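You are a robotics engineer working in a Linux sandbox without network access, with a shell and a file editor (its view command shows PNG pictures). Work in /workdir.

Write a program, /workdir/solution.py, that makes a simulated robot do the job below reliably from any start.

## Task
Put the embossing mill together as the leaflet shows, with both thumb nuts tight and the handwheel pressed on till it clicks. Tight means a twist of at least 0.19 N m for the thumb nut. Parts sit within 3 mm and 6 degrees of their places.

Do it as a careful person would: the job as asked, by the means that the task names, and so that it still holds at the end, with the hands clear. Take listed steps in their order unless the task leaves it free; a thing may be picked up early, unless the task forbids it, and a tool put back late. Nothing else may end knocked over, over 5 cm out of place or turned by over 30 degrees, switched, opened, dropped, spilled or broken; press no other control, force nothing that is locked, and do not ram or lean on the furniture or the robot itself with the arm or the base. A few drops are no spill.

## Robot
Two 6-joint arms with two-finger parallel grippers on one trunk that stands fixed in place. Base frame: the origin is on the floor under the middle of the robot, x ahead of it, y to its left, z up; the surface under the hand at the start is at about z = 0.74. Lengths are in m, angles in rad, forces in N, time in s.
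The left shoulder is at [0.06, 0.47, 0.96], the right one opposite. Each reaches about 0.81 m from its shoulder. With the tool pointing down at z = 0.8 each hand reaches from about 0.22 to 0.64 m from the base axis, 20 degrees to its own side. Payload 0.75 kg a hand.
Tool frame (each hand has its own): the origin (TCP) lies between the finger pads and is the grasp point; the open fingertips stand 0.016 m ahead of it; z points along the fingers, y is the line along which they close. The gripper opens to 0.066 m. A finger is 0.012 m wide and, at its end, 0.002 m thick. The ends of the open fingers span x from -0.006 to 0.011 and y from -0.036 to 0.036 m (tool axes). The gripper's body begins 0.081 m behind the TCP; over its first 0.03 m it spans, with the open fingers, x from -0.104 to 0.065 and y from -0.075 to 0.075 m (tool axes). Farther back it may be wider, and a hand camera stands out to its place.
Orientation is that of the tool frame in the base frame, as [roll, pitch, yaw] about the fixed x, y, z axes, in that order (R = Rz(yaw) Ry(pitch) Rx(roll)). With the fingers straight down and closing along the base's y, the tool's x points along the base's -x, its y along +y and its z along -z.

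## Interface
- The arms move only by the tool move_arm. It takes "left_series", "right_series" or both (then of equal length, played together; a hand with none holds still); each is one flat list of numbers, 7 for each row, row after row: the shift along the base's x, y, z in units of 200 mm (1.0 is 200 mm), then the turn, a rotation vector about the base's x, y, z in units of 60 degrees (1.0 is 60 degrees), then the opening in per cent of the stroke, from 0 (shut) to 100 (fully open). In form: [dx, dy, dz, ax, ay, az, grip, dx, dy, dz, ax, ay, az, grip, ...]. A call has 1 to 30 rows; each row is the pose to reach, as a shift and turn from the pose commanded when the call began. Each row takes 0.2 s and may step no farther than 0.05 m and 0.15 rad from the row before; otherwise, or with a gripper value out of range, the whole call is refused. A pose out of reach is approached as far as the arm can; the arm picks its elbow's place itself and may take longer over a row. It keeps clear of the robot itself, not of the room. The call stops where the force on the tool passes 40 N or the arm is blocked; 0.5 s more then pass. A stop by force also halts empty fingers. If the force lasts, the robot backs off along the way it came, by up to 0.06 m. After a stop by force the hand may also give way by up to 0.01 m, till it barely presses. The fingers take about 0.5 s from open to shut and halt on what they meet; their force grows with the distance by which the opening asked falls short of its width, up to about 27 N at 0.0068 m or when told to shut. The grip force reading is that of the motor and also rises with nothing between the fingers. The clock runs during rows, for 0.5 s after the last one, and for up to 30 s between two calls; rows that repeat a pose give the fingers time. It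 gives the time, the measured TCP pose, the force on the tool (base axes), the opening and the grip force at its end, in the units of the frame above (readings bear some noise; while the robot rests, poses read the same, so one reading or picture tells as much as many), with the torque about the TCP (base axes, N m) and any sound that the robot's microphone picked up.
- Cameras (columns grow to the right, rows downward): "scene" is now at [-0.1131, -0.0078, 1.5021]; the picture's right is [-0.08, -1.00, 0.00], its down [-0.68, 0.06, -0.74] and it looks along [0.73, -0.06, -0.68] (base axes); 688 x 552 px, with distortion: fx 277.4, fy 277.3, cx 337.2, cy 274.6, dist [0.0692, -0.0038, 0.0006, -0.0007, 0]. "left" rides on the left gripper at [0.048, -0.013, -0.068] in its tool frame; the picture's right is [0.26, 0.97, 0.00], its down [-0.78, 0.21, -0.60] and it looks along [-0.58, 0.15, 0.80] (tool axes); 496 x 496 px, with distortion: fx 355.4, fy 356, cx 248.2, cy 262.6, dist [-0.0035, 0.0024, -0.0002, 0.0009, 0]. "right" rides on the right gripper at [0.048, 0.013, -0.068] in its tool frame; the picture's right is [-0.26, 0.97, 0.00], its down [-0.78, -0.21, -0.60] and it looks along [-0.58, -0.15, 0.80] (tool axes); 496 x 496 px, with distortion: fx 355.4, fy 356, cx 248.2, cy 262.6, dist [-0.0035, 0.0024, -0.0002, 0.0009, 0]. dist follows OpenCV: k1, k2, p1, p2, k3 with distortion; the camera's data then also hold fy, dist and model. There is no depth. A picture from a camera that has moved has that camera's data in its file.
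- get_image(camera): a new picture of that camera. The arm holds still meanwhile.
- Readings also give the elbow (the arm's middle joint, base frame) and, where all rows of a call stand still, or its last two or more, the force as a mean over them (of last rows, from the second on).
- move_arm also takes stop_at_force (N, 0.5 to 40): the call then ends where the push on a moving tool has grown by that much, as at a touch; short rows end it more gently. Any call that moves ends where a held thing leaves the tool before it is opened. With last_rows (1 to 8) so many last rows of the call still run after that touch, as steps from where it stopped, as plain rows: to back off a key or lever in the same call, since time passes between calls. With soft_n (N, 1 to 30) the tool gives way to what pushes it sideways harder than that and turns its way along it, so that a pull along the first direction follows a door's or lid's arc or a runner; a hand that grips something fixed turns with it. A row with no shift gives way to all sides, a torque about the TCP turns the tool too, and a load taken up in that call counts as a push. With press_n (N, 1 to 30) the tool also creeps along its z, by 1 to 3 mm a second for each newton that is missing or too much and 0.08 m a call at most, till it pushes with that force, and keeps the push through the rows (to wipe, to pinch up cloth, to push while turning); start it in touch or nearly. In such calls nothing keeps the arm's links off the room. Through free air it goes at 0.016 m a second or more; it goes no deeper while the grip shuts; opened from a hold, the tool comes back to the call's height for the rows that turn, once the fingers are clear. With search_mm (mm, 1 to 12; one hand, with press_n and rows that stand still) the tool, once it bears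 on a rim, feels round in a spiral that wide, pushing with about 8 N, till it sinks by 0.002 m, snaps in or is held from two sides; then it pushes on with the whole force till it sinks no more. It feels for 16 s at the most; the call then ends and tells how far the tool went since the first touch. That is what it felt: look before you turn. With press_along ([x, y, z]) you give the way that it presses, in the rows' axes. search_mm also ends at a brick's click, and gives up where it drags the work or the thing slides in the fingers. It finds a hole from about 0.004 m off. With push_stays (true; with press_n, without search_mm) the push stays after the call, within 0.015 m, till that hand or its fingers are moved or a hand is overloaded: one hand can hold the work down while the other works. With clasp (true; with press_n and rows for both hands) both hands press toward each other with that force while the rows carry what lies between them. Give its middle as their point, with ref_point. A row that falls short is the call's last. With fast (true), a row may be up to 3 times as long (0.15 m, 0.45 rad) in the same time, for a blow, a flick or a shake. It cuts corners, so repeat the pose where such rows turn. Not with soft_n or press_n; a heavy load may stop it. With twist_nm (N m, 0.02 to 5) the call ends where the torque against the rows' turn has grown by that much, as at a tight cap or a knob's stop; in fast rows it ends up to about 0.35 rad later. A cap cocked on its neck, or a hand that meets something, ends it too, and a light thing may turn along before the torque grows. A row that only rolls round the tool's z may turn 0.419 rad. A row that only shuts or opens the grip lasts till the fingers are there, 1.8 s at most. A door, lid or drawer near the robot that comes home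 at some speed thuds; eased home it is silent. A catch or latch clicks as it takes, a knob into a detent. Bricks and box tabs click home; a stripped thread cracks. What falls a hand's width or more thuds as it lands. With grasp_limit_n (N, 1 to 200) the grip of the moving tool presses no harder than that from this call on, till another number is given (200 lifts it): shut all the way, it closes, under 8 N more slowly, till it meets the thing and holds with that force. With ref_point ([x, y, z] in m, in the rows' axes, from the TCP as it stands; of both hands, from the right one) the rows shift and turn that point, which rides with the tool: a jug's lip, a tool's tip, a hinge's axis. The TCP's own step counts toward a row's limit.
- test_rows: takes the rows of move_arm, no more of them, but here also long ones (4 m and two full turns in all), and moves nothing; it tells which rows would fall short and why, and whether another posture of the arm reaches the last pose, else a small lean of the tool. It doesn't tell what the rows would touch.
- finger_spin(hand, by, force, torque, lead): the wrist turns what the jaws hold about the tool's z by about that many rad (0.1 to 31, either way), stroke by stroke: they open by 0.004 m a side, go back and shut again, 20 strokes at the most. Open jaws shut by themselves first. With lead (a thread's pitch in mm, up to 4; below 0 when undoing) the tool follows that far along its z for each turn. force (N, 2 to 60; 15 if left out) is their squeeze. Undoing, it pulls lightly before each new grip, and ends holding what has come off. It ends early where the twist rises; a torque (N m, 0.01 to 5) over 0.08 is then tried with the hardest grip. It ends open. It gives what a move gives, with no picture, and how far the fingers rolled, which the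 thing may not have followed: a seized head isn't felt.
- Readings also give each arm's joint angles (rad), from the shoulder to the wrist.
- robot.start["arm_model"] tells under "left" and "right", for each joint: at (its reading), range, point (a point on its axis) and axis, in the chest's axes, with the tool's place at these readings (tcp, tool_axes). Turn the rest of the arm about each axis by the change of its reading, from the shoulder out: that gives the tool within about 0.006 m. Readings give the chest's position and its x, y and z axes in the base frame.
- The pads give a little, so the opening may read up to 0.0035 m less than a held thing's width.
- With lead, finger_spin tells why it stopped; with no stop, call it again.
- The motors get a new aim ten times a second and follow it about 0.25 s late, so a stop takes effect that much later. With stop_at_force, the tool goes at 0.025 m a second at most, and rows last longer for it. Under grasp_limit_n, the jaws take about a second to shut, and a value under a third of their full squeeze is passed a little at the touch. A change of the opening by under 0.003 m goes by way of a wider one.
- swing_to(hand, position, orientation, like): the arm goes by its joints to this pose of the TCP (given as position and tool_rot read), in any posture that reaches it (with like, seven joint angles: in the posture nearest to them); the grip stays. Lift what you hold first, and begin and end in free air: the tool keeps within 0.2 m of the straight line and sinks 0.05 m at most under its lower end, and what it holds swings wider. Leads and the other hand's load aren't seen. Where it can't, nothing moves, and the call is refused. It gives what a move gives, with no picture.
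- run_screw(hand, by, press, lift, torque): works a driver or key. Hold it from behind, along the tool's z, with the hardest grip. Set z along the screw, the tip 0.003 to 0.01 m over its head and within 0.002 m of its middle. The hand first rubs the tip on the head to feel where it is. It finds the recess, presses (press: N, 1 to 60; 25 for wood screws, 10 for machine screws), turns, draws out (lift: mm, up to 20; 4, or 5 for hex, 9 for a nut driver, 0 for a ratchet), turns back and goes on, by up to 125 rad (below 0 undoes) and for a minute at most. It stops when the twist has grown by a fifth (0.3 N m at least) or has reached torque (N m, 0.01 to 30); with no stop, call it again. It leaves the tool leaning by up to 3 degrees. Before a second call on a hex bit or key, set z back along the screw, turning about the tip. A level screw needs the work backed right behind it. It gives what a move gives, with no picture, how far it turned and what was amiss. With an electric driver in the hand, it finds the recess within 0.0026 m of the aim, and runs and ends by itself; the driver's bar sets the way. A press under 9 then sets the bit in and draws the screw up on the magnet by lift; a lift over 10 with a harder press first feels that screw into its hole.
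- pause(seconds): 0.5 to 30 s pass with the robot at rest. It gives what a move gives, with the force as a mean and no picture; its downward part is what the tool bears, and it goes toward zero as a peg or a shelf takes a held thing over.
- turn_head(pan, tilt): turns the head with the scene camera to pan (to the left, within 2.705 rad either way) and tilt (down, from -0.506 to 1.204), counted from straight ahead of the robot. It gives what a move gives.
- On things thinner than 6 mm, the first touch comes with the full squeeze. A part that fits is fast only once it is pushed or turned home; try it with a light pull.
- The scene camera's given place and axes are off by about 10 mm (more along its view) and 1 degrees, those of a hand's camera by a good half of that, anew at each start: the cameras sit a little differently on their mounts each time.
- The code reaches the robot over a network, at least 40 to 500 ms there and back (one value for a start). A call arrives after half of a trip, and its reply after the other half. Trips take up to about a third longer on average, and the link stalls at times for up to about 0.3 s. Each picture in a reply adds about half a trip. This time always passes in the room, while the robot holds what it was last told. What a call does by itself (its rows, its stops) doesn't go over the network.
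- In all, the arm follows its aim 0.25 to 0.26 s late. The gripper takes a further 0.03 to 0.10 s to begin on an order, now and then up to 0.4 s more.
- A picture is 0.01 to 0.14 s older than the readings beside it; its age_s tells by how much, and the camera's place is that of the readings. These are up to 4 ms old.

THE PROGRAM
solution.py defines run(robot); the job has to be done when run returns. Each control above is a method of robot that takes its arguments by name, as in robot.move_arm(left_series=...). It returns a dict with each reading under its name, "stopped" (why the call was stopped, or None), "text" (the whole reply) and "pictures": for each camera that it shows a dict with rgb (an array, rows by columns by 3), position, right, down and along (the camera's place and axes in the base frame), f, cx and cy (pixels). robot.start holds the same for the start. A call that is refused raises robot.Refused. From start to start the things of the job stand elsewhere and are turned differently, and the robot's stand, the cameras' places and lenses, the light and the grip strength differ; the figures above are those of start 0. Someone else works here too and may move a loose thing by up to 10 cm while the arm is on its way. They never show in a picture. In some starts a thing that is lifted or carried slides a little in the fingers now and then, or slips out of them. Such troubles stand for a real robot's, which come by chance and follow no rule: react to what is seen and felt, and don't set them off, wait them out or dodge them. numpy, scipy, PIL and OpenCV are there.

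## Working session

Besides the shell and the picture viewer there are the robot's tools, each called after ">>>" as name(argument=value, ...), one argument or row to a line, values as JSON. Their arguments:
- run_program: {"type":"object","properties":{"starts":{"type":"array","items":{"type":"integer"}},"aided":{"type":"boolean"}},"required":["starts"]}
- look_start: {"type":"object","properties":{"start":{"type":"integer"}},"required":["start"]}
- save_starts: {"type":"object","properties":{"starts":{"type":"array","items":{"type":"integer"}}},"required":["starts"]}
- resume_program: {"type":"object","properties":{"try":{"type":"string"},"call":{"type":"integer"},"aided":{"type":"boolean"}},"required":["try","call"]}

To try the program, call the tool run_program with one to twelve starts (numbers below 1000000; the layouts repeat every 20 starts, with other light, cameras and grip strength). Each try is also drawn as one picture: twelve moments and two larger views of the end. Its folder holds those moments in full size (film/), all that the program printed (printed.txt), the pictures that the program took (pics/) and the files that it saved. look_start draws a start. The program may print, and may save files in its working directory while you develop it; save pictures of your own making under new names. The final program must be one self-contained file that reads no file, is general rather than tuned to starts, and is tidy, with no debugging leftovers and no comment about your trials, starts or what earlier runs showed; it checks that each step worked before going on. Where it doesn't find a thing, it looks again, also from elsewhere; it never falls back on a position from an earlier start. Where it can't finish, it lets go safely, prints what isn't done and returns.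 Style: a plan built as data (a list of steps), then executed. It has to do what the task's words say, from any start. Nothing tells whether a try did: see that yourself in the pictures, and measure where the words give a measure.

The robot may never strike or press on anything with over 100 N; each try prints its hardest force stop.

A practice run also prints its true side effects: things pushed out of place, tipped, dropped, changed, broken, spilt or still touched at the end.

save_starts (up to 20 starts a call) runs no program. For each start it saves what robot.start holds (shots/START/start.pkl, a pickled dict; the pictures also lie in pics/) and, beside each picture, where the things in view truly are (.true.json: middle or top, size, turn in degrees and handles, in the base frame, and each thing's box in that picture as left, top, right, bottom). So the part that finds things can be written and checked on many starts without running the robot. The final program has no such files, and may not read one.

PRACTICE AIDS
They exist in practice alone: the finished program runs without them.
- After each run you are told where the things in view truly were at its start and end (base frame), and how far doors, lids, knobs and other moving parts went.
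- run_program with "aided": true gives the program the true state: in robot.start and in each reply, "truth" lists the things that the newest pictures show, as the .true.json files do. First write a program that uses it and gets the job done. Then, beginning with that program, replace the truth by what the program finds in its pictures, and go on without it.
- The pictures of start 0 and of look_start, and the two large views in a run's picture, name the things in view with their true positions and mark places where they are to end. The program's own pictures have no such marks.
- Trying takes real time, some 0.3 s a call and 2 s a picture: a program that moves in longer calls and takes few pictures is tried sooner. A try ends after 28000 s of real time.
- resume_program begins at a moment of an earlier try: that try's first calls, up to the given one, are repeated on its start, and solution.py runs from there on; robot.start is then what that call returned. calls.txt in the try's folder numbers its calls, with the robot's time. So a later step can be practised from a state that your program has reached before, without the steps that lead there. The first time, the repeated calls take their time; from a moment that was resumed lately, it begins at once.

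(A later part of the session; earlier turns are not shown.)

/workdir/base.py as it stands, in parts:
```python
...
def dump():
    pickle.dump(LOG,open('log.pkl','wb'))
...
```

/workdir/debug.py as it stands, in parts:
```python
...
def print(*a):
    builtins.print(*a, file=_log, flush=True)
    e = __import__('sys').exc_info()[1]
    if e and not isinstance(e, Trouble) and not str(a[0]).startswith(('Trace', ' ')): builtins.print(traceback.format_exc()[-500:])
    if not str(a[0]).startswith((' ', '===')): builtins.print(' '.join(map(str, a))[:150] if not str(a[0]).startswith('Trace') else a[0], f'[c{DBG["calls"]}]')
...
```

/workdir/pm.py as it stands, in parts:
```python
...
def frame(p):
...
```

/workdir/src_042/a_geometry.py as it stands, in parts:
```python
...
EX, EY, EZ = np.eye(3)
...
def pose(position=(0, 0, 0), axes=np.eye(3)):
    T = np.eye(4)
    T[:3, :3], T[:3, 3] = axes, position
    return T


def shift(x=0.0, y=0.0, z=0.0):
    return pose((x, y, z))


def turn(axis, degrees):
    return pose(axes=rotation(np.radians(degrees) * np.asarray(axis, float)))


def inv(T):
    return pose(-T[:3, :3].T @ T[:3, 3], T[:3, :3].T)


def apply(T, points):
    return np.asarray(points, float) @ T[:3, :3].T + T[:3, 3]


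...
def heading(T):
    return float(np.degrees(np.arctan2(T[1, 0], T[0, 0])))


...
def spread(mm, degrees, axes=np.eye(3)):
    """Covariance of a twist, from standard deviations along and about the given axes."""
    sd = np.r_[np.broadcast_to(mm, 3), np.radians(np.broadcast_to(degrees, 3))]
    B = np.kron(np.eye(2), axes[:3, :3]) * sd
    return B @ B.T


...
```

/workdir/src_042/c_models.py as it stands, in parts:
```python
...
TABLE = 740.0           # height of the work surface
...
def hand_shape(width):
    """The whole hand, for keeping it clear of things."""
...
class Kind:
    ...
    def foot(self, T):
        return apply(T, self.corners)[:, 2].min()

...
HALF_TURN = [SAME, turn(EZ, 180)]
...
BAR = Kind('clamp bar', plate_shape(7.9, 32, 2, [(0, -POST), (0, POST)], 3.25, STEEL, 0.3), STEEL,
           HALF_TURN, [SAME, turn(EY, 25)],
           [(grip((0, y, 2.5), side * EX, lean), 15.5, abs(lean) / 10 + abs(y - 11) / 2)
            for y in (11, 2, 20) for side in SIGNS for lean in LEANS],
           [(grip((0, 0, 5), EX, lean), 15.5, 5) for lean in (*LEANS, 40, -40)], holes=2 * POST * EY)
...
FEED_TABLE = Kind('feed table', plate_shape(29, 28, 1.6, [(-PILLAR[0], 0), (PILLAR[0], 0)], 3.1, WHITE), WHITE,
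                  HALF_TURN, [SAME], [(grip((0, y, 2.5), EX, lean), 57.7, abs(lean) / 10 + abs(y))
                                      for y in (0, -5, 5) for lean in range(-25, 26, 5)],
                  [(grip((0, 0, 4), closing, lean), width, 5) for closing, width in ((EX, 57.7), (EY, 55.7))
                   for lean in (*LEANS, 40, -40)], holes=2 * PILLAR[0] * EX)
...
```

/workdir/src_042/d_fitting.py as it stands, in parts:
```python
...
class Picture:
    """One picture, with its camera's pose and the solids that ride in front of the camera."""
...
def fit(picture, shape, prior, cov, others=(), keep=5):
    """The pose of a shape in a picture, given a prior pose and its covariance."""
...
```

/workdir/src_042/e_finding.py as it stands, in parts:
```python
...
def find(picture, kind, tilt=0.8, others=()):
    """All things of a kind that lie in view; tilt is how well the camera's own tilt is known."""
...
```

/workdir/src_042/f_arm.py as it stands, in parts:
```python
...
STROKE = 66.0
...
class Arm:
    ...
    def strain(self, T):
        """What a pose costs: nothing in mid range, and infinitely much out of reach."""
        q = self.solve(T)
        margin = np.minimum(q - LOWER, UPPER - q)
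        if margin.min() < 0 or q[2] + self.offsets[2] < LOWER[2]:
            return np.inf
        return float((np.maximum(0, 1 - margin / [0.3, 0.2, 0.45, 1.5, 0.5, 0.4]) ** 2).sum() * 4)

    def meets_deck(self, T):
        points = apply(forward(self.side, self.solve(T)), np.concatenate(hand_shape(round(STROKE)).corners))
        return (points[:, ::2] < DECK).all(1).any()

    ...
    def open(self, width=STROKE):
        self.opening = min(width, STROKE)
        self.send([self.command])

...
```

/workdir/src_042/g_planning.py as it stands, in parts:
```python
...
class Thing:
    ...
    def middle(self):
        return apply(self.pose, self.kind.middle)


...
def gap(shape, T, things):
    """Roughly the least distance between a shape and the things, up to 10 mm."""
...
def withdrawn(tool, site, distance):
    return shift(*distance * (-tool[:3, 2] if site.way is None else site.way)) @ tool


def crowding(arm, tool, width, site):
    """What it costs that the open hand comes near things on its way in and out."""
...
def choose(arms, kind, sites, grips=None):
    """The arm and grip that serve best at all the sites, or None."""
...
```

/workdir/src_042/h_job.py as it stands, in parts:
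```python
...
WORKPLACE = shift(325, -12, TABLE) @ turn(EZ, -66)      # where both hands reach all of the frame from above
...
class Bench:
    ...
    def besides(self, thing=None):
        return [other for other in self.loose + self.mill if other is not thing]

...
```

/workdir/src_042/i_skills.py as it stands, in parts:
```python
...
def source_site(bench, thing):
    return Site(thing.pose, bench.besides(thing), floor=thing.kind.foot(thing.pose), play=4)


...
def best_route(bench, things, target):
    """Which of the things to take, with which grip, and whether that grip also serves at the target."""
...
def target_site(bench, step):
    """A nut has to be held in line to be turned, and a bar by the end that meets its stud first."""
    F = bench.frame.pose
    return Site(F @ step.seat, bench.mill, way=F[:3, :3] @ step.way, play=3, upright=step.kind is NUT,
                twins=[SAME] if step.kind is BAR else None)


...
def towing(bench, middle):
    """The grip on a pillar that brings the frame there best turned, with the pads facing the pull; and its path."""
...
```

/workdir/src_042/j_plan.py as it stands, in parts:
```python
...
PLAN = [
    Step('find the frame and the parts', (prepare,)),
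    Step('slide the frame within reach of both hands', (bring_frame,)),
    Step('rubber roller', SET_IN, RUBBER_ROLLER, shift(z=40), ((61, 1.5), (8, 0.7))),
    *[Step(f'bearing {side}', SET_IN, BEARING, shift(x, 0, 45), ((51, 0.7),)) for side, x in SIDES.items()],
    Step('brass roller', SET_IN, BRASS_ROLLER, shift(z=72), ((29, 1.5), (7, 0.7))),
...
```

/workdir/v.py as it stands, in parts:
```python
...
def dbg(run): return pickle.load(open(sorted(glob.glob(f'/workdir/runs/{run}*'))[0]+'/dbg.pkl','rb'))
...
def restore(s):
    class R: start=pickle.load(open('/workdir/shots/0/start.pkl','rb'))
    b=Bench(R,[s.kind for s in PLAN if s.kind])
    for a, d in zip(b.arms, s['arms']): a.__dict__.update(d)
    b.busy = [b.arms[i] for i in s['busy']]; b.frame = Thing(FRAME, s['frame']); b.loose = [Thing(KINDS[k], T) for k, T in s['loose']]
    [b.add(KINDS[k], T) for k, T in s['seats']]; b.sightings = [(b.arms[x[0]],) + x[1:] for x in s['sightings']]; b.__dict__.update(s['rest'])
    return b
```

```bash
cd /workdir && cat src/a_geometry.py src/e_finding.py
```

```text
"""Puts the embossing mill together with two arms and their hand cameras.

All lengths are in mm, poses are 4x4 matrices.  Parts are found by fitting small
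solid models to the edges in the pictures; every move near a part is steered by
such a fit.
"""
from collections import Counter
from dataclasses import dataclass, field, replace
from functools import cache, cached_property
from itertools import combinations

import cv2
import numpy as np
from scipy.optimize import least_squares
from scipy.spatial.transform import Rotation

# ---------------------------------------------------------------- geometry

EX, EY, EZ = np.eye(3)


def unit(v):
    v = np.asarray(v, float)
    return v / (np.linalg.norm(v, axis=-1, keepdims=True) + 1e-12)


def rotation(vector):
    return Rotation.from_rotvec(vector).as_matrix()


def rotvec(matrix):
    return Rotation.from_matrix(matrix[:3, :3]).as_rotvec()


def pose(position=(0, 0, 0), axes=np.eye(3)):
    T = np.eye(4)
    T[:3, :3], T[:3, 3] = axes, position
    return T


def shift(x=0.0, y=0.0, z=0.0):
    return pose((x, y, z))


def turn(axis, degrees):
    return pose(axes=rotation(np.radians(degrees) * np.asarray(axis, float)))


def inv(T):
    return pose(-T[:3, :3].T @ T[:3, 3], T[:3, :3].T)


def apply(T, points):
    return np.asarray(points, float) @ T[:3, :3].T + T[:3, 3]


def nudged(T, twist):
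    """T shifted by twist[:3] and turned about its own origin by twist[3:]."""
    return pose(T[:3, 3] + twist[:3], rotation(twist[3:]) @ T[:3, :3])


def difference(A, B):
    """The twist that takes B to A."""
    return np.r_[A[:3, 3] - B[:3, 3], rotvec(A[:3, :3] @ B[:3, :3].T)]


def angle(a, b):
    return float(np.degrees(np.arccos(np.clip(unit(a) @ unit(b), -1, 1))))


def heading(T):
    return float(np.degrees(np.arctan2(T[1, 0], T[0, 0])))


def wrapped(degrees, period=360.0):
    return (degrees + period / 2) % period - period / 2


def spread(mm, degrees, axes=np.eye(3)):
    """Covariance of a twist, from standard deviations along and about the given axes."""
    sd = np.r_[np.broadcast_to(mm, 3), np.radians(np.broadcast_to(degrees, 3))]
    B = np.kron(np.eye(2), axes[:3, :3]) * sd
    return B @ B.T


def carried(cov, origin, point):
    """Covariance of a twist about origin, as a twist about another point."""
    A = np.eye(6)
    A[:3, 3:] = np.cross(np.eye(3), np.asarray(point) - origin).T
    return A @ cov @ A.T


# ---------------------------------------------------------------- finding things by colour

def silhouette(picture, solids, T):
    mask = np.zeros(picture.size[::-1], np.uint8)
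    for corners in solids:
        pixels = picture.project(apply(T, corners))
        cv2.fillConvexPoly(mask, cv2.convexHull(np.round(pixels).astype(np.int32)), 1)
    return mask


def materials(picture):
    """The likely stuff at each pixel, and its brightness against the table's."""
    level = np.log((picture.smooth + 6) / (picture.white + 6))
    warm, yellow, light = level[..., 0] - level[..., 1], level[..., 1] - level[..., 2], level[..., 1]
    around = cv2.morphologyEx(light.astype(np.float32), cv2.MORPH_CLOSE, np.ones((61, 61)))
    dark = (light < -0.8) | (light < np.minimum(around - 0.4, -0.4))
    stuff = np.select([(warm < -0.09) & (np.abs(yellow) < 0.15) & (light < -0.2),
                       (warm > 0.42) & (yellow < 0.55 * warm),
                       (warm > 0.29) & (yellow > 0.38) & (warm > 0.48 * yellow),
                       (yellow > 0.44) & (warm > 0.1),
                       (np.abs(warm) < 0.15) & (np.abs(yellow) < 0.2) & dark,
                       (np.abs(warm) < 0.1) & (np.abs(yellow) < 0.14)],
                      [GREEN, RED, BRONZE, BRASS, BLACK, WHITE], 0)
    for shape, T in picture.fingers:
        stuff[cv2.dilate(silhouette(picture, shape.corners, T), np.ones((5, 5))) > 0] = GUARD
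    return stuff, light


def on_bench(point):
    return 190 < point[0] < 790 and abs(point[1]) < 560


def blob_guesses(picture, kind, stuff, others):
    """For each patch of the kind's colour that no other thing explains, the lying poses that cover it best."""
    colours = (BRONZE, BRASS) if kind.stuff in (BRONZE, BRASS) else (kind.stuff,)
    free = (stuff != GUARD).astype(np.uint8)
    for shape, T in others:
        alike = [corners for corners, colour in zip(shape.corners, shape.stuff) if colour in colours]
        free[cv2.dilate(silhouette(picture, alike, T), np.ones((5, 5))) > 0] = 0
    glare = np.ones((9, 9) if BRASS in colours else (3, 3))
    mask = cv2.morphologyEx(np.isin(stuff, colours) & free, cv2.MORPH_CLOSE, glare)
    count, labels, stats, centres = cv2.connectedComponentsWithStats(
        cv2.morphologyEx(mask, cv2.MORPH_OPEN, np.ones((3, 3))))

    def laid(way, pixel):
        height = apply(way, kind.middle)[2] - kind.foot(way)
        rise = -0.25 * height if kind.stuff == GREEN else 7
        return shift(*picture.on_plane(pixel, TABLE + height + rise)[0]) @ way @ shift(*-kind.middle)

    for label in range(1, count):
        blob, centre, area = (labels == label).astype(np.uint8), centres[label], stats[label, cv2.CC_STAT_AREA]
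        T = laid(SAME, centre)
        if (area < 40 or not on_bench(T[:3, 3]) or (stuff[blob > 0] == kind.stuff).mean() < 0.25
                or not 0.3 < area / (silhouette(picture, kind.body, T).sum() + 1) < 2.2):
            continue
        rated, guesses = [], []
        for way in kind.lying:
            drawn = cv2.moments(silhouette(picture, kind.body, laid(way, centre)) & free, True)
            if drawn['m00']:
                T = laid(way, 2 * centre - np.array([drawn['m10'], drawn['m01']]) / drawn['m00'])
                drawn = silhouette(picture, kind.body, T) & free
                overlap = cv2.countNonZero(drawn & blob) / cv2.countNonZero(drawn | blob)
                rated.append((overlap + 0.03 * (way[2, 2] > 0.99), T))
        for overlap, T in sorted(rated, key=lambda r: -r[0]):
            alike = [U for U in guesses if np.abs((T - U)[2, :3]).max() < 0.01]
            if overlap > 0.45 and len(alike) < 2 and all(kind.apart(T, U) > 20 for U in alike):
                guesses.append(T)
        yield guesses


def hole_guesses(picture, kind, stuff, light):
    """Poses of a plate, from pairs of dark spots in a grey surface that lie as far apart as its holes."""
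    size = 2 * int(5.5 * picture.focal[0] / (picture.eye[2] - TABLE)) + 1
    spots = cv2.morphologyEx(light.astype(np.float32), cv2.MORPH_BLACKHAT,
                             cv2.getStructuringElement(cv2.MORPH_ELLIPSE, (size, size)))
    _, _, stats, centres = cv2.connectedComponentsWithStats((spots > 0.33).astype(np.uint8))
    pale = (stuff == WHITE) | (picture.smooth.max(-1) > 248)
    grey = cv2.blur(pale.astype(np.float32), (size, size))
    holes = [picture.on_plane(c, TABLE + 18)[0] for c, (_, _, w, h, area) in zip(centres, stats)
             if max(w, h) < 1.3 * size and area > 0.03 * size ** 2 and grey[int(c[1]), int(c[0])] > 0.4]
    for a, b in combinations([hole for hole in holes if on_bench(hole)], 2):
        between = picture.project(a + np.linspace(0.25, 0.75, 7)[:, None] * (b - a)).astype(int)
        if (abs(np.linalg.norm(b - a) / np.linalg.norm(kind.holes) - 1) < 0.12
                and pale[between[:, 1], between[:, 0]].mean() > 0.6):
            yaw = np.degrees(np.arctan2(*(b - a)[1::-1]) - np.arctan2(*kind.holes[1::-1]))
            yield [shift(*(a + b) / 2 - 8 * EZ) @ turn(EZ, yaw)]


def right_way_round(picture, kind, found, others):
    """The fit, flipped if the picture speaks for that by those edges in which the two ways differ."""
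    if kind.flip is None:
        return found
    poses, distance = (found.pose, found.pose @ kind.flip), np.linalg.norm(picture.eye - found.pose[:3, 3])
    edges = [Edges(picture, kind.shape, T, others) for T in poses]
    if min(len(some.points) for some in edges) < 15:
        return found
    drawn, votes = [some.linearise(T)[:2] for some, T in zip(edges, poses)], []
    for some, (pixels, normals), (rivals, _) in zip(edges, drawn, drawn[::-1]):
        own = np.linalg.norm(pixels[:, None] - rivals, axis=2).min(1) > 1.3 * picture.focal[0] / distance
        offset, clear = some.match(pixels, normals, 1.5)
        votes.append((clear * np.exp(-0.5 * (offset * distance / 200) ** 2) - 0.3) @ (own * some.weight))
    return replace(found, pose=poses[1]) if votes[1] > votes[0] + 2 else found


def find(picture, kind, tilt=0.8, others=()):
    """All things of a kind that lie in view; tilt is how well the camera's own tilt is known."""
    stuff, light = materials(picture)
    groups = (blob_guesses(picture, kind, stuff, others) if kind.holes is None
              else hole_guesses(picture, kind, stuff, light))
    found = []
    for guesses in groups:
        fits = []
        for T in guesses:
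            middle = apply(T, kind.middle)
            slide = np.r_[(middle - picture.eye) / (middle[2] - picture.eye[2]), 0, 0, 0]
            mm, degrees = (10, 9) if kind.stuff == GREEN else (3, 6)
            cov = spread((mm + tilt, mm + tilt, 3), (tilt, tilt, degrees))
            cov += np.outer(slide, slide) * (6 + 2 * tilt) ** 2
            fits.append(fit(picture, kind.shape, T, carried(cov, middle, T[:3, 3]), others))
        best = max(fits, key=lambda f: f.evidence * (1.15 if f.pose[2, 2] > 0.9 else 1), default=None)
        if best and best.score > 0.4 and abs(kind.foot(best.pose) - TABLE - 7) < 22 + 5 * tilt:
            found.append(right_way_round(picture, kind, best, others))
    return sorted(found, key=lambda f: -f.score)


def fit_all(pictures, kind, guesses, others):
    """The pose of a part that several pictures bear out best; its score is their mean."""
    fits = [Fit(T, carried(spread(5, (7, 7, 9)), apply(T, kind.middle), T[:3, 3]), 0, 0) for T in guesses]
    for turns, picture in enumerate(2 * pictures):
        renewed = []
        for old in fits:
            new = fit(picture, kind.shape, old.pose, old.cov + spread(2, 1), others, keep=3)
            fresh = turns != len(pictures)
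            renewed.append(Fit(new.pose, new.cov, fresh * old.score + new.score / len(pictures),
                               fresh * old.evidence + max(new.evidence, 0)))
        fits = []
        for new in sorted(renewed, key=lambda f: -f.evidence):
            if len(fits) < max(4, len(renewed) // 2) and all(kind.apart(new.pose, f.pose) > 8 for f in fits):
                fits.append(new)
    return right_way_round(pictures[-1], kind, fits[0], others) if pictures else fits[0]
```

```bash
cd /workdir && cat > t50.py <<'E'
from v import *
D=dbg('042_start35'); b=restore(D['states'][13]); step=PLAN[13]
def P(n):
    d=json.load(open(f'runs/044_start61/pics/{n}_right.json')); d['rgb']=cv2.imread(f'runs/044_start61/pics/{n}_right.png')[:,:,::-1].copy()
    cam=pose(np.array(d['position'])*1000,np.array([d['right'],d['down'],d['along']]).T)
    U,_,V=np.linalg.svd(cam[:3,:3]); cam[:3,:3]=U@V
    return Picture(d,cam,[],np.array([245.,245,240]))
p=P(1038)
f=find(p,b.built,4)[0]; F=max((f.pose@t for t in HALF_TURN),key=lambda U:U[0,1]); f=fit(p,b.built.shape,F,spread(2,1)); F=f.pose; print(f.score,F[:3,3],heading(F))
for g in find(p,FEED_TABLE,5,[(b.built.shape,F)]):
    R=inv(F)@g.pose; print(g.score,R.round(2))
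    if R[1,3]<-60: rel=R
pickle.dump(rel,open('rel61.pkl','wb'))
b.frame.pose=WORKPLACE
for a in b.arms: a.offsets*=0; a.mishaps=[]
t=Thing(FEED_TABLE,b.frame.pose@rel); print(t.middle); b.loose=[x for x in b.loose if x.kind is not FEED_TABLE]+[t]
site=source_site(b,t)
for arm in b.arms:
  for hold,width,cost in [*FEED_TABLE.grips[:11],*FEED_TABLE.turning]:
    for tw in HALF_TURN:
        T=t.pose@tw@hold
        if arm.strain(T)<np.inf:
            hand=hand_shape(round(min(width+8,STROKE)))
            print(arm.side,width,'z',T[:3,2].round(2),'strain %.1f %.1f'%(arm.strain(T),arm.strain(withdrawn(T,site,25))),'deck',arm.meets_deck(T),'gap %.1f'%gap(hand,T,site.things),'low %.1f'%(apply(T,np.concatenate(hand.corners))[:,2].min()-site.floor),'crowd %.1f'%crowding(arm,T,width,site))
E
python3 t50.py
```

```text
0.5724879892860992 [320.84 -51.11 731.63] -70.19764015302817
0.5212691386630954 [[  -1.      0.      0.09   -1.08]
 [  -0.     -1.     -0.03 -101.13]
 [   0.09   -0.03    1.      1.21]
 [   0.      0.      0.      1.  ]]
[232.21 -52.51 745.19]
right 57.7 z [ 0.38  0.26 -0.89] strain 2.9 2.4 deck True gap 10.0 low 0.5 crowd inf
right 57.7 z [-0.39 -0.09 -0.91] strain 0.3 0.3 deck False gap -12.3 low 0.8 crowd inf
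right 57.7 z [ 0.3   0.23 -0.93] strain 2.6 2.1 deck True gap 10.0 low 0.9 crowd inf
right 57.7 z [-0.32 -0.05 -0.95] strain 0.2 0.2 deck False gap -3.9 low 1.2 crowd inf
right 57.7 z [ 0.23  0.19 -0.95] strain 2.0 1.5 deck True gap 10.0 low 1.3 crowd inf
right 57.7 z [-0.24 -0.02 -0.97] strain 0.1 0.1 deck True gap 3.4 low 1.6 crowd inf
right 57.7 z [ 0.15  0.16 -0.98] strain 1.2 0.8 deck True gap 8.2 low 1.8 crowd inf
right 57.7 z [-0.17  0.02 -0.99] strain 0.0 0.0 deck True gap 4.7 low 2.0 crowd inf
right 57.7 z [ 0.07  0.13 -0.99] strain 0.6 0.3 deck True gap 6.8 low 2.2 crowd inf
right 57.7 z [-0.09  0.06 -0.99] strain 0.0 0.0 deck True gap 5.7 low 2.5 crowd inf
right 57.7 z [-0.01  0.09 -1.  ] strain 0.1 0.0 deck True gap 5.2 low 2.6 crowd inf
right 57.7 z [-0.01  0.09 -1.  ] strain 0.2 0.0 deck True gap 7.4 low 2.6 crowd inf
right 57.7 z [-0.09  0.06 -0.99] strain 0.0 0.0 deck True gap 4.0 low 2.5 crowd inf
right 57.7 z [ 0.07  0.13 -0.99] strain 0.6 0.3 deck True gap 9.2 low 2.2 crowd inf
right 57.7 z [-0.17  0.02 -0.99] strain 0.0 0.0 deck True gap 1.6 low 2.0 crowd inf
right 57.7 z [ 0.15  0.16 -0.98] strain 1.4 0.9 deck True gap 10.0 low 1.8 crowd inf
right 57.7 z [-0.24 -0.02 -0.97] strain 0.0 0.0 deck False gap -5.9 low 1.6 crowd inf
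right 57.7 z [ 0.23  0.19 -0.95] strain 2.1 1.6 deck True gap 10.0 low 1.3 crowd inf
right 57.7 z [-0.32 -0.05 -0.95] strain 0.0 0.0 deck False gap -12.6 low 1.2 crowd inf
right 57.7 z [ 0.3   0.23 -0.93] strain 2.7 2.2 deck True gap 10.0 low 0.9 crowd inf
right 57.7 z [-0.39 -0.09 -0.91] strain 0.0 0.0 deck False gap -14.9 low 0.8 crowd inf
right 57.7 z [ 0.38  0.26 -0.89] strain 3.0 2.5 deck True gap 10.0 low 0.5 crowd inf
right 57.7 z [-0.01  0.09 -1.  ] strain 0.1 0.0 deck True gap 5.6 low 4.1 crowd inf
right 57.7 z [-0.01  0.09 -1.  ] strain 0.1 0.0 deck True gap 7.9 low 4.1 crowd inf
right 57.7 z [ 0.15  0.16 -0.98] strain 1.2 0.8 deck True gap 8.6 low 3.2 crowd inf
right 57.7 z [-0.17  0.02 -0.99] strain 0.0 0.0 deck True gap 4.8 low 3.5 crowd inf
right 57.7 z [-0.17  0.02 -0.99] strain 0.0 0.0 deck True gap 2.8 low 3.5 crowd inf
right 57.7 z [ 0.15  0.16 -0.98] strain 1.3 0.9 deck True gap 10.0 low 3.2 crowd inf
right 57.7 z [ 0.3   0.23 -0.93] strain 2.6 2.1 deck True gap 10.0 low 2.4 crowd inf
right 57.7 z [-0.32 -0.05 -0.95] strain 0.2 0.2 deck False gap -3.1 low 2.7 crowd inf
right 57.7 z [-0.32 -0.05 -0.95] strain 0.0 0.0 deck False gap -11.2 low 2.7 crowd inf
right 57.7 z [ 0.3   0.23 -0.93] strain 2.7 2.2 deck True gap 10.0 low 2.4 crowd inf
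right 57.7 z [ 0.45  0.28 -0.85] strain 2.9 2.5 deck True gap 10.0 low 1.6 crowd inf
right 57.7 z [-0.46 -0.13 -0.88] strain 0.4 0.4 deck False gap -15.0 low 1.9 crowd inf
right 57.7 z [-0.46 -0.13 -0.88] strain 0.0 0.0 deck False gap -14.8 low 1.9 crowd inf
right 57.7 z [ 0.45  0.28 -0.85] strain 3.0 2.5 deck True gap 10.0 low 1.6 crowd inf
right 57.7 z [-0.59 -0.19 -0.78] strain 0.4 0.6 deck False gap -15.7 low 1.2 crowd inf
right 57.7 z [ 0.58  0.33 -0.74] strain 2.5 2.1 deck True gap 10.0 low 0.9 crowd inf
right 57.7 z [ 0.58  0.33 -0.74] strain 2.5 2.1 deck True gap 10.0 low 0.9 crowd inf
right 57.7 z [-0.59 -0.19 -0.78] strain 0.6 0.6 deck False gap -15.1 low 1.2 crowd inf
right 55.7 z [-0.01  0.09 -1.  ] strain 0.1 0.0 deck True gap -5.4 low 5.8 crowd inf
right 55.7 z [-0.01  0.09 -1.  ] strain 0.1 0.0 deck True gap -6.8 low 5.8 crowd inf
right 55.7 z [-0.08  0.25 -0.97] strain 0.9 0.6 deck True gap -7.0 low 5.0 crowd inf
right 55.7 z [ 0.06 -0.07 -1.  ] strain 0.0 0.0 deck True gap -5.4 low 5.8 crowd inf
right 55.7 z [ 0.06 -0.07 -1.  ] strain 0.0 0.0 deck True gap -6.7 low 5.8 crowd inf
right 55.7 z [-0.08  0.25 -0.97] strain 1.0 0.6 deck True gap -7.0 low 5.0 crowd inf
right 55.7 z [-0.15  0.4  -0.91] strain 1.5 1.1 deck True gap -6.9 low 4.2 crowd inf
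right 55.7 z [ 0.13 -0.22 -0.97] strain 0.0 0.0 deck True gap -7.1 low 5.0 crowd inf
right 55.7 z [ 0.13 -0.22 -0.97] strain 0.0 0.0 deck True gap -7.1 low 5.0 crowd inf
right 55.7 z [-0.15  0.4  -0.91] strain 1.6 1.2 deck True gap -6.9 low 4.2 crowd inf
right 55.7 z [-0.21  0.53 -0.82] strain 1.6 1.3 deck True gap -6.9 low 3.4 crowd inf
right 55.7 z [ 0.2  -0.38 -0.91] strain 0.0 0.0 deck True gap -7.0 low 4.2 crowd inf
right 55.7 z [ 0.2  -0.38 -0.91] strain 0.0 0.0 deck True gap -7.0 low 4.2 crowd inf
right 55.7 z [-0.21  0.53 -0.82] strain 1.6 1.3 deck True gap -5.4 low 3.4 crowd inf
right 55.7 z [ 0.26 -0.51 -0.82] strain 0.0 0.0 deck True gap -5.4 low 3.4 crowd inf
right 55.7 z [-0.27  0.65 -0.71] strain 1.5 1.2 deck True gap -5.7 low 2.7 crowd inf
right 55.7 z [-0.27  0.65 -0.71] strain 1.5 1.2 deck True gap -5.5 low 2.7 crowd inf
right 55.7 z [ 0.26 -0.51 -0.82] strain 0.1 0.0 deck True gap -6.4 low 3.4 crowd inf
left 57.7 z [ 0.38  0.26 -0.89] strain 3.8 4.1 deck True gap 10.0 low 0.5 crowd inf
left 57.7 z [-0.39 -0.09 -0.91] strain 0.4 0.1 deck False gap -12.3 low 0.8 crowd inf
left 57.7 z [ 0.3   0.23 -0.93] strain 2.4 2.3 deck True gap 10.0 low 0.9 crowd inf
left 57.7 z [-0.32 -0.05 -0.95] strain 0.2 0.1 deck False gap -3.9 low 1.2 crowd inf
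left 57.7 z [ 0.23  0.19 -0.95] strain 1.4 1.3 deck True gap 10.0 low 1.3 crowd inf
left 57.7 z [-0.24 -0.02 -0.97] strain 0.2 0.0 deck True gap 3.4 low 1.6 crowd inf
left 57.7 z [ 0.15  0.16 -0.98] strain 0.8 0.7 deck True gap 8.2 low 1.8 crowd inf
left 57.7 z [-0.17  0.02 -0.99] strain 0.2 0.1 deck True gap 4.7 low 2.0 crowd inf
left 57.7 z [ 0.07  0.13 -0.99] strain 0.5 0.3 deck True gap 6.8 low 2.2 crowd inf
left 57.7 z [-0.09  0.06 -0.99] strain 0.2 0.1 deck True gap 5.7 low 2.5 crowd inf
left 57.7 z [-0.01  0.09 -1.  ] strain 0.3 0.2 deck True gap 5.2 low 2.6 crowd inf
left 57.7 z [-0.01  0.09 -1.  ] strain 0.4 0.2 deck True gap 7.4 low 2.6 crowd inf
left 57.7 z [-0.09  0.06 -0.99] strain 0.2 0.1 deck True gap 4.0 low 2.5 crowd inf
left 57.7 z [ 0.07  0.13 -0.99] strain 0.6 0.4 deck True gap 9.2 low 2.2 crowd inf
left 57.7 z [-0.17  0.02 -0.99] strain 0.2 0.0 deck True gap 1.6 low 2.0 crowd inf
left 57.7 z [ 0.15  0.16 -0.98] strain 1.0 0.8 deck True gap 10.0 low 1.8 crowd inf
left 57.7 z [-0.24 -0.02 -0.97] strain 0.2 0.0 deck False gap -5.9 low 1.6 crowd inf
left 57.7 z [ 0.23  0.19 -0.95] strain 1.7 1.6 deck True gap 10.0 low 1.3 crowd inf
left 57.7 z [-0.32 -0.05 -0.95] strain 0.3 0.1 deck False gap -12.6 low 1.2 crowd inf
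left 57.7 z [ 0.3   0.23 -0.93] strain 2.8 2.8 deck True gap 10.0 low 0.9 crowd inf
left 57.7 z [-0.39 -0.09 -0.91] strain 0.4 0.2 deck False gap -14.9 low 0.8 crowd inf
left 57.7 z [ 0.38  0.26 -0.89] strain 4.5 4.8 deck True gap 10.0 low 0.5 crowd inf
left 57.7 z [-0.01  0.09 -1.  ] strain 0.3 0.2 deck True gap 5.6 low 4.1 crowd inf
left 57.7 z [-0.01  0.09 -1.  ] strain 0.3 0.2 deck True gap 7.9 low 4.1 crowd inf
left 57.7 z [ 0.15  0.16 -0.98] strain 0.8 0.7 deck True gap 8.6 low 3.2 crowd inf
left 57.7 z [-0.17  0.02 -0.99] strain 0.2 0.1 deck True gap 4.8 low 3.5 crowd inf
left 57.7 z [-0.17  0.02 -0.99] strain 0.2 0.0 deck True gap 2.8 low 3.5 crowd inf
left 57.7 z [ 0.15  0.16 -0.98] strain 1.0 0.8 deck True gap 10.0 low 3.2 crowd inf
left 57.7 z [ 0.3   0.23 -0.93] strain 2.3 2.3 deck True gap 10.0 low 2.4 crowd inf
left 57.7 z [-0.32 -0.05 -0.95] strain 0.2 0.1 deck False gap -3.1 low 2.7 crowd inf
left 57.7 z [-0.32 -0.05 -0.95] strain 0.3 0.1 deck False gap -11.2 low 2.7 crowd inf
left 57.7 z [ 0.3   0.23 -0.93] strain 2.8 2.8 deck True gap 10.0 low 2.4 crowd inf
left 57.7 z [-0.46 -0.13 -0.88] strain 0.6 0.3 deck False gap -15.0 low 1.9 crowd inf
left 57.7 z [-0.46 -0.13 -0.88] strain 0.7 0.3 deck False gap -14.8 low 1.9 crowd inf
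left 57.7 z [-0.59 -0.19 -0.78] strain 1.8 1.4 deck False gap -15.7 low 1.2 crowd inf
left 57.7 z [-0.59 -0.19 -0.78] strain 1.6 1.1 deck False gap -15.1 low 1.2 crowd inf
left 55.7 z [-0.01  0.09 -1.  ] strain 0.6 0.4 deck True gap -6.8 low 5.8 crowd inf
left 55.7 z [ 0.06 -0.07 -1.  ] strain 0.0 0.0 deck True gap -5.4 low 5.8 crowd inf
left 55.7 z [ 0.13 -0.22 -0.97] strain 0.2 0.1 deck True gap -7.1 low 5.0 crowd inf
left 55.7 z [ 0.13 -0.22 -0.97] strain 3.9 3.8 deck True gap -7.1 low 5.0 crowd inf
left 55.7 z [ 0.2  -0.38 -0.91] strain 2.5 2.3 deck True gap -7.0 low 4.2 crowd inf
left 55.7 z [ 0.2  -0.38 -0.91] strain 4.4 4.1 deck True gap -7.0 low 4.2 crowd inf
```

```bash
cd /workdir && for d in runs/0[2-4]*; do n=$(grep -c "left the tool" $d/printed.txt); if [ "$n" != 0 ]; then echo "== $d"; grep -h "left the tool\|Not done\|put together\|no grip" $d/printed.txt | cut -c1-130 | uniq -c; [ -f $d/log.txt ] && grep -A400 "left the tool" $d/log.txt | grep -m2 "examine\| pick " | cut -c1-150; fi; done
```

```text
== runs/027_start0
      1    reply move_arm ['stopped in row 8 (right hand): the held thing left the tool; the commanded pose is now the measured one'] stop
      1 thumb nut far from the handwheel: the right arm was stopped: stopped in row 8 (right hand): the held thing left the tool; the comm
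      1    reply move_arm ['stopped in row 8 (right hand): the held thing left the tool; the commanded pose is now the measured one'] stop
      1 thumb nut far from the handwheel: the right arm was stopped: stopped in row 8 (right hand): the held thing left the tool; the comm
      1 Not done: thumb nut far from the handwheel; thumb nut by the handwheel; feed table by the studs; feed table by the dowels; handwhe
== runs/030_start10
      1 thumb nut far from the handwheel: the right arm was stopped: stopped in row 12 (right hand): the held thing left the tool; the com
      1 thumb nut far from the handwheel: the right arm was stopped: stopped in row 8 (right hand): the held thing left the tool; the comm
      1 thumb nut by the handwheel: the right arm was stopped: stopped in row 14 (right hand): the held thing left the tool; the commanded
      1 The mill is put together. [c1005]
 pick thumb nut at [ 675.91 -238.8   752.89] by right cost 6.2 grip [ 0.    8.46 20.56] leans [30, 30]
 pick thumb nut at [ 330.09 -229.29  747.52] by right cost 1.0 grip [ 0.  0. 21.] leans [0, 0]
== runs/030_start12
      1 thumb nut far from the handwheel: the right arm was stopped: stopped in row 8 (right hand): the held thing left the tool; the comm
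      1 The mill is put together. [c1057]
 pick thumb nut at [ 671.2  -232.09  753.76] by right cost 6.1 grip [ 0.    5.68 21.2 ] leans [20, 20]
 pick thumb nut at [ 330.4  -229.08  747.51] by right cost 1.0 grip [ 0.  0. 21.] leans [0, 0]
== runs/030_start13
      1 slide the frame within reach of both hands: the right arm was stopped: stopped in row 6 (right hand): the held thing left the tool
      1 bearing by the handwheel: the right arm was stopped: stopped in row 7 (right hand): the held thing left the tool; the commanded po
      1 thumb nut far from the handwheel: the right arm was stopped: stopped in row 2 (right hand): the held thing left the tool; the comm
      2 thumb nut far from the handwheel: the right arm was stopped: stopped in row 3 (right hand): the held thing left the tool; the comm
      1 thumb nut far from the handwheel: the right arm was stopped: stopped in row 1 (right hand): the held thing left the tool; the comm
      1 The mill is put together. [c1082]
 pick rubber roller at [681.22 197.1  763.55] by left cost 5.0 grip [-3.4  0.  12. ] leans [30, 10]
 pick bronze bearing at [ 505.61 -277.26  759.4 ] by right cost 0.5 grip [  0.  -14.7  34. ] leans [0, 0]
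== runs/030_start6
      1 slide the frame within reach of both hands: the right arm was stopped: stopped in row 22 (right hand): the held thing left the too
      1 The mill is put together. [c1068]
 pick rubber roller at [672.97 204.33 764.91] by left cost 3.3 grip [-3.4  0.  12. ] leans [30, 10]
 pick bronze bearing at [ 501.08 -222.34  757.86] by right cost 0.5 grip [  0.  -14.7  34. ] leans [0, 0]
== runs/030_start7
      1 thumb nut far from the handwheel: the right arm was stopped: stopped in row 1 (right hand): the held thing left the tool; the comm
      1 thumb nut by the handwheel: the right arm was stopped: stopped in row 7 (right hand): the held thing left the tool; the commanded 
      1 Not done: thumb nut by the handwheel; feed table by the studs; feed table by the dowels; handwheel [c1511]
 pick thumb nut at [ 660.1  -232.57  754.17] by right cost 4.1 grip [ 0.    5.68 21.2 ] leans [20, 20]
 pick thumb nut at [ 329.13 -231.82  747.56] by right cost 1.4 grip [ 0.  0. 21.] leans [1, 0]
== runs/030_start8
      1 thumb nut far from the handwheel: the right arm was stopped: stopped in row 15 (right hand): the held thing left the tool; the com
      1 thumb nut far from the handwheel: the right arm was stopped: stopped in row 5 (right hand): the held thing left the tool; the comm
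      1 thumb nut far from the handwheel: the right arm was stopped: stopped in row 3 (right hand): the held thing left the tool; the comm
      1 The mill is put together. [c1053]
 pick thumb nut at [ 665.1  -244.19  752.67] by right cost 4.1 grip [ 0.    5.68 21.2 ] leans [20, 20]
 pick thumb nut at [ 329.66 -229.75  747.53] by right cost 1.5 grip [ 0.  0. 21.] leans [0, 0]
== runs/030_start9
      2 thumb nut far from the handwheel: the right arm was stopped: stopped in row 15 (right hand): the held thing left the tool; the com
      1 thumb nut far from the handwheel: the right arm was stopped: stopped in row 3 (right hand): the held thing left the tool; the comm
      1 The mill is put together. [c1029]
 pick thumb nut at [ 668.85 -231.53  752.93] by right cost 5.4 grip [ 0.    5.68 21.2 ] leans [20, 20]
 pick thumb nut at [ 329.48 -230.67  747.53] by right cost 1.1 grip [ 0.  0. 21.] leans [0, 0]
== runs/033_start0
      1 thumb nut far from the handwheel: the right arm was stopped: stopped in row 1 (right hand): the held thing left the tool; the comm
      1 Not done: thumb nut far from the handwheel; thumb nut by the handwheel; feed table by the studs; feed table by the dowels; handwhe
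 pick thumb nut at [ 664.17 -238.65  754.87] by right cost 4.5 grip [ 0.    2.28 21.2 ] leans [20, 20]
== runs/035_start3
      1 bearing far from the handwheel: the right arm was stopped: stopped in row 3 (right hand): the held thing left the tool; the comman
      1 The mill is put together. [c1801]
   examine bronze bearing True at [ 518.17 -227.1   760.42] up [ 0.   -0.01  1.  ]
 pick bronze bearing at [ 507.46 -285.69  759.87] by right cost 0.8 grip [  0.  -14.7  34. ] leans [0, 0]
== runs/036_start15
      1 clamp bar far from the handwheel: the right arm was stopped: stopped in row 5 (right hand): the held thing left the tool; the comm
      1 The mill is put together. [c981]
   examine clamp bar True at [ 564.   -228.31  758.85] up [0.03 0.12 0.99]
 pick clamp bar at [ 576.93 -287.32  758.13] by right cost 3.4 grip [ 0.   7.6 18.5] leans [0, 0]
== runs/036_start17
      1 thumb nut far from the handwheel: the right arm was stopped: stopped in row 7 (right hand): the held thing left the tool; the comm
      2 thumb nut far from the handwheel: the left arm was stopped: stopped in row 8 (left hand): the held thing left the tool; the comman
      3 thumb nut far from the handwheel: the left arm was stopped: stopped in row 3 (left hand): the held thing left the tool; the comman
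      1 The mill is put together. [c1231]
   examine thumb nut True at [ 448.81 -212.11  750.73] up [ 0.01 -0.02 -1.  ]
 pick thumb nut at [ 665.09 -234.11  753.38] by right cost 5.1 grip [ 0.    2.28 21.2 ] leans [20, 20]
== runs/036_start18
      1 thumb nut far from the handwheel: the left arm was stopped: stopped in row 8 (left hand): the held thing left the tool; the comman
      1 thumb nut by the handwheel: the right arm was stopped: stopped in row 3 (right hand): the held thing left the tool; the commanded 
      1 thumb nut by the handwheel: the right arm was stopped: stopped in row 1 (right hand): the held thing left the tool; the commanded 
      1 The mill is put together. [c1116]
 pick thumb nut at [ 677.38 -231.05  753.1 ] by right cost 5.6 grip [  0.   -10.98  18.75] leans [35, 35]
 pick thumb nut at [ 329.65 -230.48  747.53] by right cost 0.8 grip [ 0.  -3.4 21. ] leans [0, 0]
== runs/036_start19
      1 thumb nut far from the handwheel: the left arm was stopped: stopped in row 3 (left hand): the held thing left the tool; the comman
      1 The mill is put together. [c1108]
 pick thumb nut at [ 667.89 -237.16  753.49] by right cost 5.6 grip [ 0.    5.41 22.65] leans [35, 35]
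 pick thumb nut at [ 329.98 -230.34  747.52] by right cost 1.1 grip [ 0.  -3.4 21. ] leans [0, 0]
== runs/036_start21
      1 thumb nut by the handwheel: the right arm was stopped: stopped in row 2 (right hand): the held thing left the tool; the commanded 
      1 The mill is put together. [c947]
 pick feed table at [508.17 261.36 757.25] by left cost 9.6 grip [ 0.   -6.13 17.67] leans [10, 10]
 pick feed table at [509.27 151.89 758.28] by left cost 2.4 grip [ 0.   -6.13 17.67] leans [10, 10]
== runs/037_start22
      1 thumb nut far from the handwheel: the right arm was stopped: stopped in row 1 (right hand): the held thing left the tool; the comm
      1 The mill is put together. [c1065]
   examine thumb nut True at [ 336.08 -222.83  741.4 ] up [0.11 0.02 0.99]
 pick thumb nut at [ 336.08 -222.83  741.4 ] by right cost 5.1 grip [ 0.  -3.4 21. ] leans [7, 0]
== runs/037_start23
      1 clamp bar far from the handwheel: the right arm was stopped: stopped in row 4 (right hand): the held thing left the tool; the comm
      1 Not done: clamp bar far from the handwheel; clamp bar by the handwheel; thumb nut far from the handwheel; thumb nut by the handwhe
   examine clamp bar False at [ 535.11 -443.02  739.44] up [-0.24 -0.02  0.97]
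   examine clamp bar False at [ 494.73 -426.11  768.5 ] up [-0.3  -0.01  0.95]
== runs/037_start24
      1 thumb nut by the handwheel: the right arm was stopped: stopped in row 7 (right hand): the held thing left the tool; the commanded 
      1 The mill is put together. [c1090]
   examine thumb nut True at [ 660.23 -233.87  754.9 ] up [-0.63  0.04  0.78]
 pick thumb nut at [ 660.23 -233.87  754.9 ] by right cost 5.9 grip [ 0.  -3.4 21. ] leans [39, 0]
== runs/037_start27
      1 clamp bar far from the handwheel: the right arm was stopped: stopped in row 7 (right hand): the held thing left the tool; the comm
      1 thumb nut far from the handwheel: the right arm was stopped: stopped in row 7 (right hand): the held thing left the tool; the comm
      1 The mill is put together. [c1164]
   examine clamp bar True at [ 540.23 -236.79  755.37] up [-0.04 -0.15  0.99]
 pick clamp bar at [ 540.23 -236.79  755.37] by right cost 2.5 grip [ 0.   7.6 18.5] leans [9, 0]
== runs/040_start30
      1 thumb nut far from the handwheel: the right arm: stopped in row 3 (right hand): the held thing left the tool; the commanded pose i
      1 The mill is put together. [c989]
   examine thumb nut True at [ 340.05 -219.24  745.15] up [-0.01 -0.03  1.  ]
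 pick thumb nut at [ 340.05 -219.24  745.15] by right cost 2.5 grip [ 0.  -3.4 21. ] leans [2, 0]
== runs/040_start33
      1 thumb nut far from the handwheel: the right arm: stopped in row 7 (right hand): the held thing left the tool; the commanded pose i
      1 Not done: thumb nut by the handwheel; feed table by the studs; feed table by the dowels; handwheel [c1266]
   examine thumb nut True at [ 689.15 -290.3   756.91] up [-1.   -0.    0.02]
 pick thumb nut at [ 676.19 -226.52  752.89] by right cost 6.2 grip [ 0.    5.41 22.65] leans [35, 35]
== runs/042_start35
      1 bearing by the handwheel: the right arm: stopped in row 7 (right hand): the held thing left the tool; the commanded pose is now th
      1 The mill is put together. [c992]
   examine bronze bearing True at [ 503.13 -274.44  762.45] up [-0.01  1.   -0.  ]
 pick bronze bearing at [ 503.13 -274.44  762.45] by right cost 14.4 grip [ 0.   17.91 30.05] leans [45, 38]
== runs/043_start45
      1 feed table by the dowels: the left arm: stopped in row 5 (left hand): the held thing left the tool; the commanded pose is now the 
      1 The mill is put together. [c1034]
   examine feed table True at [501.15 144.17 756.18] up [-0.  0.  1.]
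 pick feed table at [501.15 144.17 756.18] by left cost 4.3 grip [ 0.   -4.78 18.14] leans [5, 5]
== runs/044_start59
      1 bearing by the handwheel: the right arm: stopped in row 7 (right hand): the held thing left the tool; the commanded pose is now th
      1 The mill is put together.
== runs/044_start61
      1 feed table by the dowels: the left arm: stopped in row 13 (left hand): the held thing left the tool; the commanded pose is now the
      7 feed table by the dowels: no grip gets the feed table from where it lies to its place
      1 Not done: feed table by the dowels; handwheel
```

```bash
cd /workdir && nproc && cat > t51.py <<'E'
from v import *
D=dbg('042_start35')
for i in range(3,15):
    b=restore(D['states'][i]); b.frame.pose=WORKPLACE
    for a in b.arms: a.offsets*=0; a.mishaps=[]
    out=f'{i}:'
    for ang in range(0,360,45):
        d=45*np.array([np.cos(np.radians(ang)),np.sin(np.radians(ang)),0])
        try:
            ch,path=towing(b,WORKPLACE[:3,3]+d); out+=f' {ang}:{ch.arm.side[0]}{ch.cost:.0f}/{heading(path[-1])-heading(path[0]):.0f}'
        except Trouble: out+=f' {ang}:--'
    print(out,flush=True)
E
time python3 t51.py
```

```text
2
3: 0:r3/1 45:r3/-0 90:l3/7 135:r3/-8 180:r3/1 225:r3/0 270:r3/7 315:r3/9
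4: 0:r3/1 45:r3/-0 90:l3/7 135:r3/-8 180:r3/1 225:r3/0 270:r3/7 315:r3/9
5: 0:r3/1 45:r3/-0 90:l3/7 135:r3/-8 180:r3/1 225:r3/0 270:r3/7 315:r3/9
6: 0:r5/1 45:r4/-0 90:l5/7 135:l5/-8 180:l5/1 225:r5/-0 270:r5/7 315:r6/9
7: 0:r5/1 45:r4/-0 90:l5/7 135:l5/-8 180:l5/1 225:r5/-0 270:r5/7 315:r6/9
8: 0:r5/1 45:r4/-0 90:l5/7 135:l5/-8 180:l5/1 225:r5/-0 270:r5/7 315:r6/9
9: 0:r5/1 45:r4/-0 90:l5/7 135:l5/-8 180:l5/1 225:r5/-0 270:r5/7 315:r6/9
10: 0:r5/1 45:r4/-0 90:l5/7 135:l5/-8 180:l5/1 225:r5/-0 270:r5/7 315:r6/9
11: 0:r5/1 45:r4/-0 90:l5/7 135:l5/-8 180:l7/1 225:r5/-0 270:r5/7 315:r6/9
12: 0:r5/1 45:r4/-0 90:l5/7 135:l5/-8 180:l7/1 225:r5/0 270:r5/7 315:r6/9
13: 0:r5/1 45:r4/-0 90:l5/-8 135:l5/-8 180:r12/-7 225:r5/0 270:r5/7 315:r6/9
14: 0:-- 45:-- 90:-- 135:-- 180:-- 225:-- 270:-- 315:--
real	2m17.904s
user	2m17.823s
sys	0m0.233s
```

```bash
cd /workdir && cat > t52.py <<'E'
# random drops round the frame: is there a route?
from v import *
from multiprocessing import Pool
D=dbg('042_start35')
def one(seed):
    rng=np.random.default_rng(seed); i=int(rng.integers(2,15)); step=PLAN[i]; k=step.kind
    b=restore(D['states'][i]); b.frame.pose=shift(325+rng.uniform(-10,10),-12+rng.uniform(-10,10),TABLE)@turn(EZ,rng.uniform(-85,-55))
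    for a in b.arms: a.offsets*=0; a.mishaps=[]
    b.loose.remove([t for t in b.loose if t.kind is k][0]); b.loose=[t for t in b.loose if t.kind is not k]
    while True:
        way=turn(EZ,rng.uniform(0,360))@k.rests[rng.integers(min(3,len(k.rests))) if k is not BAR else 0]
        p=apply(b.frame.pose@step.seat,k.middle)[:2]+rng.normal(0,60,2)
        if p[0]<205: continue
        loc=apply(inv(b.frame.pose),np.r_[p,TABLE]); on=abs(loc[0])<74 and abs(loc[1])<85
        T=shift(*p,0)@way@shift(*-k.middle); T=shift(z=TABLE+14.2*on-k.foot(T))@T
        if gap(k.shape,T,b.besides())>0: break
    t=Thing(k,T); b.loose.append(t)
    r=best_route(b,[t],target_site(b,step))
    src=choose(b.arms,k,[source_site(b,t)],[*k.grips,*k.turning])
    return seed,i,k.name,on,t.middle.round(),loc[:2].round(),way[2,:3].round(),r is not None,src is not None
if __name__=='__main__':
    with Pool(4) as p:
        R=p.map(one,range(160),1)
    for r in sorted(R,key=lambda r:r[1]):
        if not r[7]: print(*r)
    print('no route',sum(not r[7] for r in R),'of',len(R),'on base',sum(r[3] for r in R),sum(r[3] and not r[7] for r in R))
E
time OMP_NUM_THREADS=1 OPENBLAS_NUM_THREADS=1 python3 t52.py
```

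```text
77 2 rubber roller False [214. -91. 756.] [  43. -127.] [0. 0. 1.] False False
94 2 rubber roller True [297.   7. 770.] [-19. -32.] [0. 0. 1.] False False
142 2 rubber roller True [364.  15. 770.] [ 6. 52.] [0. 0. 1.] False False
14 3 bronze bearing False [241. 198. 750.] [-219.   36.] [-1.  0.  0.] False False
42 3 bronze bearing False [222.  52. 750.] [-96. -67.] [-1.  0.  0.] False False
48 3 bronze bearing False [242.  89. 755.] [-128.  -33.] [0. 1. 0.] False False
97 3 bronze bearing True [237.   5. 764.] [-62. -62.] [-1.  0.  0.] False False
117 3 bronze bearing False [272.  81. 750.] [-100.  -20.] [-1.  0.  0.] False False
148 3 bronze bearing False [229. -68. 755.] [  14. -113.] [0. 1. 0.] False False
74 4 bronze bearing False [441.   2. 750.] [ 40. 109.] [-1.  0.  0.] False False
38 5 brass roller True [255.  14. 770.] [-46. -51.] [0. 0. 1.] False False
113 5 brass roller True [224.  12. 770.] [-65. -74.] [0. 0. 1.] False False
51 6 pressure block True [244. -11. 764.] [-21. -74.] [-1.  0.  0.] False False
144 6 pressure block True [346.  -9. 769.] [-3. 30.] [0. 1. 0.] False False
62 7 pressure block False [ 219. -131.  755.] [  95. -137.] [0. 1. 0.] False False
95 7 pressure block True [284. -68. 769.] [ 35. -62.] [0. 1. 0.] False False
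1 8 clamp bar True [330.  -5. 758.] [-13.   5.] [0. 0. 1.] False False
64 8 clamp bar False [254.  79. 744.] [-114.  -44.] [0. 0. 1.] False False
68 8 clamp bar False [221.  92. 744.] [-137.  -61.] [0. 0. 1.] False False
131 8 clamp bar False [476. 121. 744.] [-106.  169.] [0. 0. 1.] False False
135 8 clamp bar True [232.   8. 758.] [-60. -66.] [0. 0. 1.] False False
145 8 clamp bar True [297.  65. 758.] [-72.  -9.] [0. 0. 1.] False False
150 8 clamp bar False [206.  80. 744.] [-116. -101.] [0. 0. 1.] False False
12 9 clamp bar True [337. -12. 758.] [-5.  4.] [0. 0. 1.] False False
16 9 clamp bar True [283. -85. 758.] [ 51. -56.] [0. 0. 1.] False False
76 9 clamp bar True [266. -20. 758.] [-21. -67.] [0. 0. 1.] False False
103 9 clamp bar True [221. -14. 758.] [-54. -82.] [0. 0. 1.] False False
106 9 clamp bar True [324. -14. 758.] [-3.  9.] [0. 0. 1.] False False
110 9 clamp bar True [344. -28. 758.] [25. 10.] [0. 0. 1.] False False
129 9 clamp bar True [393.  34. 758.] [ 6. 82.] [0. 0. 1.] False False
5 10 thumb nut True [346.  14. 762.] [-21.  21.] [-0.  0. -1.] False False
70 10 thumb nut False [229.  70. 752.] [-127.  -35.] [-1.  0.  0.] False False
75 10 thumb nut True [283.  -3. 766.] [-20. -29.] [-1.  0.  0.] False False
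140 10 thumb nut True [364.  -1. 762.] [ 0. 37.] [-0.  0. -1.] False False
78 11 thumb nut True [396.  20. 766.] [ 4. 70.] [-1.  0.  0.] False True
91 11 thumb nut False [420.  57. 748.] [-40.  99.] [-0.  0. -1.] False True
100 11 thumb nut False [421.  66. 748.] [-72. 103.] [0. 0. 1.] False True
104 11 thumb nut True [362.  62. 762.] [-74.  45.] [-0.  0. -1.] False True
153 11 thumb nut True [308. -48. 762.] [ 16. -30.] [-0.  0. -1.] False False
10 12 feed table True [320. -18. 758.] [12. -2.] [0. 0. 1.] False False
50 12 feed table False [211. -76. 744.] [ -14. -136.] [0. 0. 1.] False False
20 13 feed table False [205. -88. 744.] [  22. -135.] [0. 0. 1.] False False
80 13 feed table True [321. -23. 758.] [4. 5.] [0. 0. 1.] False False
122 13 feed table True [322. -15. 758.] [1. 4.] [0. 0. 1.] False False
146 13 feed table False [207. -91. 744.] [  45. -132.] [0. 0. 1.] False False
no route 45 of 160 on base 59 27
real	5m16.666s
user	10m22.775s
sys	0m0.936s
```

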